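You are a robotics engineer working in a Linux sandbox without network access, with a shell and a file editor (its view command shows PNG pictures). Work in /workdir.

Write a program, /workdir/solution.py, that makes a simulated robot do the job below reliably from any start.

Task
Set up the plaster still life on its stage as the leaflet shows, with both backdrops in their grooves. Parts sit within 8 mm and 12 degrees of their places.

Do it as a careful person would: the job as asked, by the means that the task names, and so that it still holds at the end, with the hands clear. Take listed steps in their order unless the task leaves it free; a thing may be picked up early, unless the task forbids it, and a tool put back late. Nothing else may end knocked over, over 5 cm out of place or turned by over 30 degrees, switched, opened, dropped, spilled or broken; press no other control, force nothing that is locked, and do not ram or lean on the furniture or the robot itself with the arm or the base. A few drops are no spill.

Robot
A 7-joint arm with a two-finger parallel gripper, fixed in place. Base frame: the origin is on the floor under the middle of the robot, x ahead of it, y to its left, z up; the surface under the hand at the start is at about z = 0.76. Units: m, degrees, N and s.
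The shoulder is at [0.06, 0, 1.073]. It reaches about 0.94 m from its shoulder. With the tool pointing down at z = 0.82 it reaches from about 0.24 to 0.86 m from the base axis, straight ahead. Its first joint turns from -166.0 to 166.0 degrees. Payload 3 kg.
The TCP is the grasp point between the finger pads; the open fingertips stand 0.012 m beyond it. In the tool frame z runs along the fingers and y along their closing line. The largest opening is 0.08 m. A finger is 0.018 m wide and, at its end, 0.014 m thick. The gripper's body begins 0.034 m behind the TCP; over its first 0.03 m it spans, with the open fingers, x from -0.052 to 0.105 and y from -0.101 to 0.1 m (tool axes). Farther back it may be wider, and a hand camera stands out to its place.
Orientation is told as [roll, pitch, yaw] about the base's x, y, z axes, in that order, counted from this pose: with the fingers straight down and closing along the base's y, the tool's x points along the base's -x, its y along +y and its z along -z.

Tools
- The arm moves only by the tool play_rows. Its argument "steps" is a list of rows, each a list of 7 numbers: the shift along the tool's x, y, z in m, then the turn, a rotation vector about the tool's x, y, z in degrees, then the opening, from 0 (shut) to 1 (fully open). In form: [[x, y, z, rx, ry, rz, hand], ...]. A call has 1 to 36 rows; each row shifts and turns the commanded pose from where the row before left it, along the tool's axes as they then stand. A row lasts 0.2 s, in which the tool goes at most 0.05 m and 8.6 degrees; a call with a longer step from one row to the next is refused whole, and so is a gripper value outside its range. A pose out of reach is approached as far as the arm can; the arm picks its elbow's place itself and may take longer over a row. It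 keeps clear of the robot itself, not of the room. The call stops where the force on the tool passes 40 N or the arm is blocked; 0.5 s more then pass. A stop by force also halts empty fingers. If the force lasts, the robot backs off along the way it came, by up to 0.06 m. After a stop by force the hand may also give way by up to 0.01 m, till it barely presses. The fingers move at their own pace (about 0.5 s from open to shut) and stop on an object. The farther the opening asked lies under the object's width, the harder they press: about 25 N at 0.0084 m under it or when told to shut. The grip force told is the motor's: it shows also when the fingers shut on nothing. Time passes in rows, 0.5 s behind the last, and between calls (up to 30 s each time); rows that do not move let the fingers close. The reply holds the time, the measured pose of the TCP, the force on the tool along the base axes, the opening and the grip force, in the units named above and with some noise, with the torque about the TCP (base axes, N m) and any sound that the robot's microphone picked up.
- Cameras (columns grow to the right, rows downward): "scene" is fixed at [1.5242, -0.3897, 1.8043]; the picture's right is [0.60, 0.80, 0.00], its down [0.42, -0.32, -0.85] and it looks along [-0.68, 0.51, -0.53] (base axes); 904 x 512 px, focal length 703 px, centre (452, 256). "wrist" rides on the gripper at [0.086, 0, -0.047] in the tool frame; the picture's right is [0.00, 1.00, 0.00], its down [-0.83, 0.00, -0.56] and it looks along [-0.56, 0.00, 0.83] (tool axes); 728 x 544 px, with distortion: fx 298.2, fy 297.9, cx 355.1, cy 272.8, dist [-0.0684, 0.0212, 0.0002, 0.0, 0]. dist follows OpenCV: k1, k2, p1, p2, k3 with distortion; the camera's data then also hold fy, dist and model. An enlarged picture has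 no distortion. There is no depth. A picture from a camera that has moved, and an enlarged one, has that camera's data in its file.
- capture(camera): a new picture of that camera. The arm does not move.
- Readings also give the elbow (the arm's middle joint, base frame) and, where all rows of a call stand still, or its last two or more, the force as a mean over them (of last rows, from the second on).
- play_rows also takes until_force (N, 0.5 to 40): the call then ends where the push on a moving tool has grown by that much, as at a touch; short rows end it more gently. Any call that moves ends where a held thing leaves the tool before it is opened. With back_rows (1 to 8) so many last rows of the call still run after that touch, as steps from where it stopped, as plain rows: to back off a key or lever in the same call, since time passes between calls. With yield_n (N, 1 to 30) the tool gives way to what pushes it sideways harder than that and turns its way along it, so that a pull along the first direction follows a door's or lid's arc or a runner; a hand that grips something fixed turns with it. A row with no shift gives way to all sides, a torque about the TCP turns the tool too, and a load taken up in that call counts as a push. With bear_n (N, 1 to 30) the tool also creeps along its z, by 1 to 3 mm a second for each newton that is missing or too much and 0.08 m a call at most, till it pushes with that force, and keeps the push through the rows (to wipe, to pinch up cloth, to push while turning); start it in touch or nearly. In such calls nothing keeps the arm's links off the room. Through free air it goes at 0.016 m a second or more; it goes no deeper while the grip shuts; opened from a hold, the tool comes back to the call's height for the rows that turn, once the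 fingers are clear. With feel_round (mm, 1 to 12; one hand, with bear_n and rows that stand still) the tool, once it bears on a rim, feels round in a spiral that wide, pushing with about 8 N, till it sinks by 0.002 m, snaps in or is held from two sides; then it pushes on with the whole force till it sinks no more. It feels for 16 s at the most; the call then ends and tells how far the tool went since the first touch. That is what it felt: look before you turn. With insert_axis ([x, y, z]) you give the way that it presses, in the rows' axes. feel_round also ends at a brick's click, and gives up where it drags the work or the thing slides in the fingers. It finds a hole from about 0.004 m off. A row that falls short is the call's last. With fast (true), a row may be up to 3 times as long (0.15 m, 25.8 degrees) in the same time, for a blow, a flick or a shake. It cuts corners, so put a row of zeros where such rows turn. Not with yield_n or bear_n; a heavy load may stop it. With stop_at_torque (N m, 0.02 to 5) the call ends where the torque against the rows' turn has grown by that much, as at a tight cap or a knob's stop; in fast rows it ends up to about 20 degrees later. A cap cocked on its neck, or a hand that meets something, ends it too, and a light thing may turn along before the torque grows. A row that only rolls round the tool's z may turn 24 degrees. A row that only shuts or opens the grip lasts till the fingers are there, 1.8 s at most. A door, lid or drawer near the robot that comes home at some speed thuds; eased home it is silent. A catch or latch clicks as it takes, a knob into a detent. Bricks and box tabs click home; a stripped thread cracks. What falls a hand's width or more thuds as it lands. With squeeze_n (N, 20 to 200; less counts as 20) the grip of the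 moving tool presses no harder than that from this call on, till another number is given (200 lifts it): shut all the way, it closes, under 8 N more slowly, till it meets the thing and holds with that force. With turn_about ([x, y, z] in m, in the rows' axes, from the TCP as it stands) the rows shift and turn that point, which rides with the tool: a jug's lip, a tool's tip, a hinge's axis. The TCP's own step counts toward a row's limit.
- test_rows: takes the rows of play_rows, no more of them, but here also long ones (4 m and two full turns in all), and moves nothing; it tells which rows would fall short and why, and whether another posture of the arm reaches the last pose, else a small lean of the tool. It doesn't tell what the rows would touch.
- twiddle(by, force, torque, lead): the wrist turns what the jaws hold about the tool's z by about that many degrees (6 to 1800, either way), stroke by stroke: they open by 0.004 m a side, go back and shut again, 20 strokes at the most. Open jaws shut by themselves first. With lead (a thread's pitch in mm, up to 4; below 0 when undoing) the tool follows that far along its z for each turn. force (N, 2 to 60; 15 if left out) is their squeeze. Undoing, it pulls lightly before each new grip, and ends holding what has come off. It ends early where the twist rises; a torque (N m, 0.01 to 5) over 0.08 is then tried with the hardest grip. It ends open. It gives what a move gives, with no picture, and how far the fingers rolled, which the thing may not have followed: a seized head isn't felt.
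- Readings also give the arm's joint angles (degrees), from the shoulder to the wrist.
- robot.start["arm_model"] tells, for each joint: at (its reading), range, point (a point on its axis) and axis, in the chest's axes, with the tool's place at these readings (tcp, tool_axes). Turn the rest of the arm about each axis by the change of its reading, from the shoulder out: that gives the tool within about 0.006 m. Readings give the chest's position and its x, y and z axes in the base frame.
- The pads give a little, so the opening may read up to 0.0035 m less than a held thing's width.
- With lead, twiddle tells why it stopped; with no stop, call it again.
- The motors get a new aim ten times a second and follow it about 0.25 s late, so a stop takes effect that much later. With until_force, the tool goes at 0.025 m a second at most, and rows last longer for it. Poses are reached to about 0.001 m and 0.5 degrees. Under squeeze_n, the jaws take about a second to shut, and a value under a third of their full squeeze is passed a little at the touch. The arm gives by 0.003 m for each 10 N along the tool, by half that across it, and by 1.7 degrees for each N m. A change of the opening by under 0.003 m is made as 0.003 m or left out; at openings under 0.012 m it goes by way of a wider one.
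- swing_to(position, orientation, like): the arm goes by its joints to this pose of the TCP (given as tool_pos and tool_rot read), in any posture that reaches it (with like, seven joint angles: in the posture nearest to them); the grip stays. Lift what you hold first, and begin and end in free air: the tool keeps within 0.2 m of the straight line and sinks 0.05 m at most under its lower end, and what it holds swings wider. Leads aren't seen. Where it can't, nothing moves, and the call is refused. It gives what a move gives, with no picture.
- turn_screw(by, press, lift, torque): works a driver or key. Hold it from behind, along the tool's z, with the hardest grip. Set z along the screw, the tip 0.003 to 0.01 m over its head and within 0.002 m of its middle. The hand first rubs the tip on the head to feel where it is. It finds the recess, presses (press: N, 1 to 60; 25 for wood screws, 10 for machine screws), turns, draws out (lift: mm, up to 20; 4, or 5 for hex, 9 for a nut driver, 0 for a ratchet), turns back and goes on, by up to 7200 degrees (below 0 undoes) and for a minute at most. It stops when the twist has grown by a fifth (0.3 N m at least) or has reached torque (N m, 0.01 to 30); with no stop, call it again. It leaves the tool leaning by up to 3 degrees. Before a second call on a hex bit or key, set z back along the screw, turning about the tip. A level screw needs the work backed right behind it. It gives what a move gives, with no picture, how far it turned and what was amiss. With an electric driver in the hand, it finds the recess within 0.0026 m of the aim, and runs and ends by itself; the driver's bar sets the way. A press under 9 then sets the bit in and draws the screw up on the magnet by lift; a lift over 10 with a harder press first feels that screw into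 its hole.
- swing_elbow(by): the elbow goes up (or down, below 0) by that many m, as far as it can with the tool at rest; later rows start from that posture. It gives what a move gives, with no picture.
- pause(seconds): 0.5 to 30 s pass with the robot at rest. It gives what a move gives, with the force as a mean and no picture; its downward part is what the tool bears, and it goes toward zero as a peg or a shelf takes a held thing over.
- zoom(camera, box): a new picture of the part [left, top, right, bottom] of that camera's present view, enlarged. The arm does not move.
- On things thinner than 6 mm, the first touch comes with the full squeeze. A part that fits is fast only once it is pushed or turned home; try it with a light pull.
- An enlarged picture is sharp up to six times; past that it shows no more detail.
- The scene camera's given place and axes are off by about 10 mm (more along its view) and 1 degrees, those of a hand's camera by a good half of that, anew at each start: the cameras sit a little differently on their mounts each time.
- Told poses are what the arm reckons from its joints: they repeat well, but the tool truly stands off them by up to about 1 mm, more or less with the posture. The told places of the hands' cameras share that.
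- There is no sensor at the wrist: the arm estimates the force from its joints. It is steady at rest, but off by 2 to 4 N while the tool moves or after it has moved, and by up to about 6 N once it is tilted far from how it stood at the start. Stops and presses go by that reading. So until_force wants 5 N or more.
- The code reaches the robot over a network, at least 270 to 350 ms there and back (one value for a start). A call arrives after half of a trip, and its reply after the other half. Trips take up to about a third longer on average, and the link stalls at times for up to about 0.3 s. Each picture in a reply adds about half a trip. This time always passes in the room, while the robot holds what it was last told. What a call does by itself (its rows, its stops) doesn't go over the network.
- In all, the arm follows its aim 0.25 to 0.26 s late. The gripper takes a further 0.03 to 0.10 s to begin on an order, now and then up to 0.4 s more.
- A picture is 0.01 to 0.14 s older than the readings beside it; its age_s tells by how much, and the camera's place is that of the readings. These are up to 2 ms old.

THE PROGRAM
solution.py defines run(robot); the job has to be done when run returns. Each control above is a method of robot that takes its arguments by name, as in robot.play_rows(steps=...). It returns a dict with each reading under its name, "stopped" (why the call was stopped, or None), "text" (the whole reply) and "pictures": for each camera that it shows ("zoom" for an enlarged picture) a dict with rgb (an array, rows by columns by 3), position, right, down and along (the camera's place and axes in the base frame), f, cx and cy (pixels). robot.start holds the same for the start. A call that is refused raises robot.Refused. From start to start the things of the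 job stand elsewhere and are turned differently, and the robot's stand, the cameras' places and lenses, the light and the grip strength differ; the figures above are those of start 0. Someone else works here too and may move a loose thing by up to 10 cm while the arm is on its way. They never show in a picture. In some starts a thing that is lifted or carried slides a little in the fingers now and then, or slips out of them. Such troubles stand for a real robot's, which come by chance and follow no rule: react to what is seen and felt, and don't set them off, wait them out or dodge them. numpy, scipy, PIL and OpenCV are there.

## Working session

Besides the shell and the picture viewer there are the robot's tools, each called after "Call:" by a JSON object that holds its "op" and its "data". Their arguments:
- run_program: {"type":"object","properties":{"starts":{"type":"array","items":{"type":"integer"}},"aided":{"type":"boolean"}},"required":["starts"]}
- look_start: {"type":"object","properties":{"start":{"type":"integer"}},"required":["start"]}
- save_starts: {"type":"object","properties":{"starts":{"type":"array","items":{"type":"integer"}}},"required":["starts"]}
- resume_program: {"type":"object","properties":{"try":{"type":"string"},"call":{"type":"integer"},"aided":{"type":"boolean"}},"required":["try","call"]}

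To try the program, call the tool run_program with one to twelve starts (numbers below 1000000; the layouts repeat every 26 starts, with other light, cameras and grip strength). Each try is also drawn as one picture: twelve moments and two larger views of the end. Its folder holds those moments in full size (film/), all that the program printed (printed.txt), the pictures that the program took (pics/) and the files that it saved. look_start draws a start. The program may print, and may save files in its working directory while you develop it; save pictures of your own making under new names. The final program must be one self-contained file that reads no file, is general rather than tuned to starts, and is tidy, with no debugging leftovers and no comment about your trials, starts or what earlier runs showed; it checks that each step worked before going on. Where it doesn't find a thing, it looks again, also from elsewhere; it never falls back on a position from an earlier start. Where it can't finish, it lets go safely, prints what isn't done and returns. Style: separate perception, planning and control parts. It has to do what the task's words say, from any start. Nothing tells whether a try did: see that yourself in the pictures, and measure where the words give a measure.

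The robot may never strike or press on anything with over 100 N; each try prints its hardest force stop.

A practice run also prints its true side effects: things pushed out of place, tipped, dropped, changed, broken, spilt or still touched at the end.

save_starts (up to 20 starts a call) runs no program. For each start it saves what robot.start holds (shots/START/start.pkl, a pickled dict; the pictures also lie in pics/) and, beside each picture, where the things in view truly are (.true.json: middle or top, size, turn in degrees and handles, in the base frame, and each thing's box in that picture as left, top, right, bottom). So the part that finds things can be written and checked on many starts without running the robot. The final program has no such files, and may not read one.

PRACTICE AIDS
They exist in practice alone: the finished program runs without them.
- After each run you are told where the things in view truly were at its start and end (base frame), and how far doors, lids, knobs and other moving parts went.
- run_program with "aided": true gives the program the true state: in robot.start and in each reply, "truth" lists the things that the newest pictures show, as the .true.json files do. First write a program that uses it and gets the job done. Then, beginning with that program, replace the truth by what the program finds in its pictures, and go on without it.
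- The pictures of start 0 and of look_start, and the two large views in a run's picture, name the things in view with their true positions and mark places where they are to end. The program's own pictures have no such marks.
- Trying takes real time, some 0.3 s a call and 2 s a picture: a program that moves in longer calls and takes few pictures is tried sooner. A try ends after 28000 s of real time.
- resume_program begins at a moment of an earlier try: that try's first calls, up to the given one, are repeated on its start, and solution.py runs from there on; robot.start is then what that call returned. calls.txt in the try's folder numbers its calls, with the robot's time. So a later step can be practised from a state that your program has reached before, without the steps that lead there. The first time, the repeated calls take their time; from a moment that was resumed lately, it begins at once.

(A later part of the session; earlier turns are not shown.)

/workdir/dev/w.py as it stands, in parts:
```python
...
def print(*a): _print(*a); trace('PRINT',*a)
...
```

View /workdir/dev/e245.png

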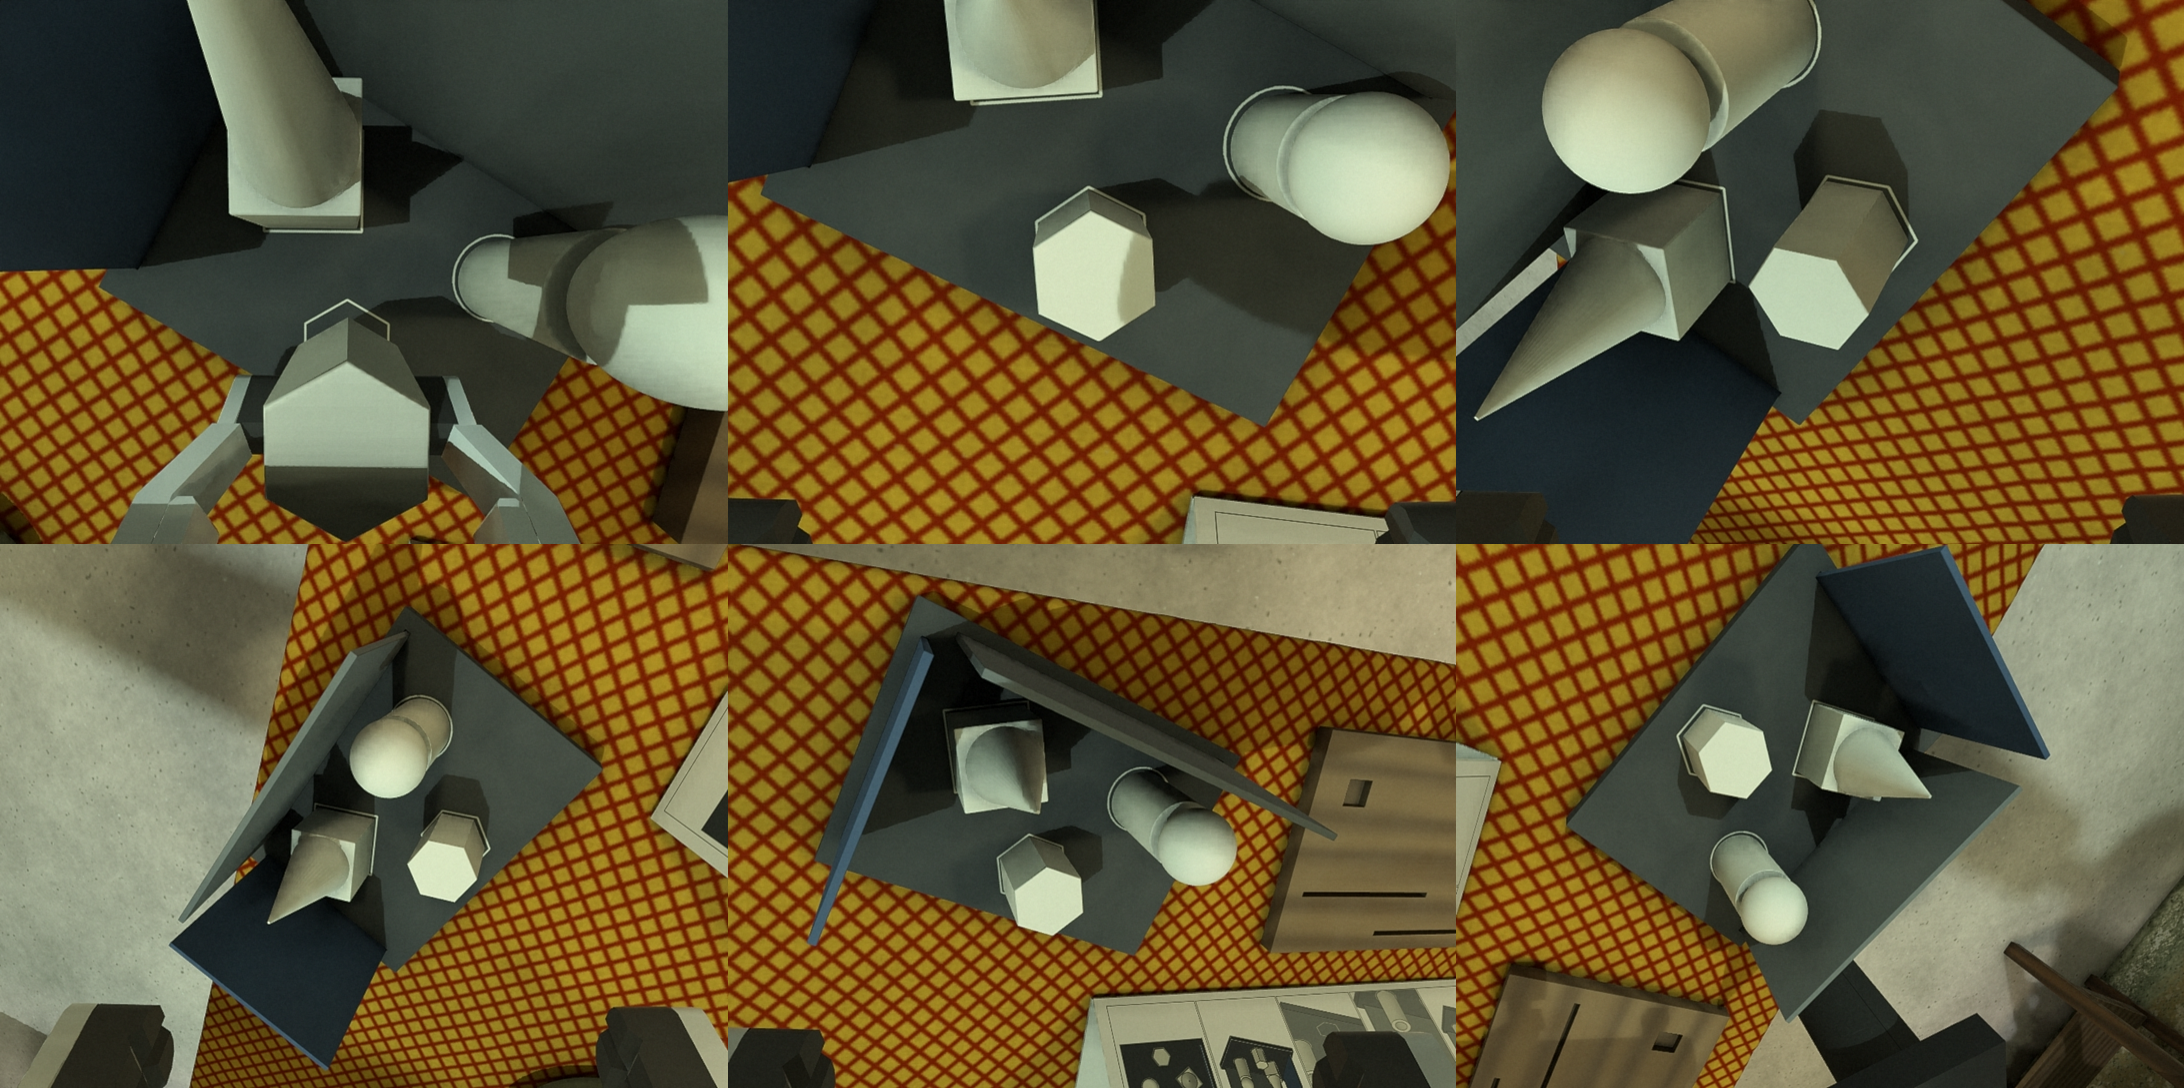

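```bash
cd /workdir; cmp solution.py runs/065_start232/solution.py && echo same_as_065; ls runs | tail -5; for d in $(ls -d runs/06[5-7]*); do [ -f $d/solution.py ] && (cmp -s solution.py $d/solution.py && echo "$d same" || echo "$d DIFF"); done; python -c "import ast;ast.parse(open('solution.py').read());print('parses')"; wc -l solution.py; grep -nE "open\(|truth|pickle|imwrite|\.save\(|np\.load" solution.py | head
```

```text
same_as_065
067_start251
067_start252
067_start253
067_start254
067_start255
runs/065_start232 same
runs/065_start233 same
runs/065_start234 same
runs/065_start235 same
runs/065_start236 same
runs/065_start237 same
runs/065_start238 same
runs/065_start239 same
runs/065_start240 same
runs/065_start241 same
runs/065_start242 same
runs/065_start243 same
runs/066_start160 same
runs/066_start256 same
runs/066_start257 same
runs/067_start244 same
runs/067_start245 same
runs/067_start246 same
runs/067_start247 same
runs/067_start248 same
runs/067_start249 same
runs/067_start250 same
runs/067_start251 same
runs/067_start252 same
runs/067_start253 same
runs/067_start254 same
runs/067_start255 same
parses
2806 solution.py
```

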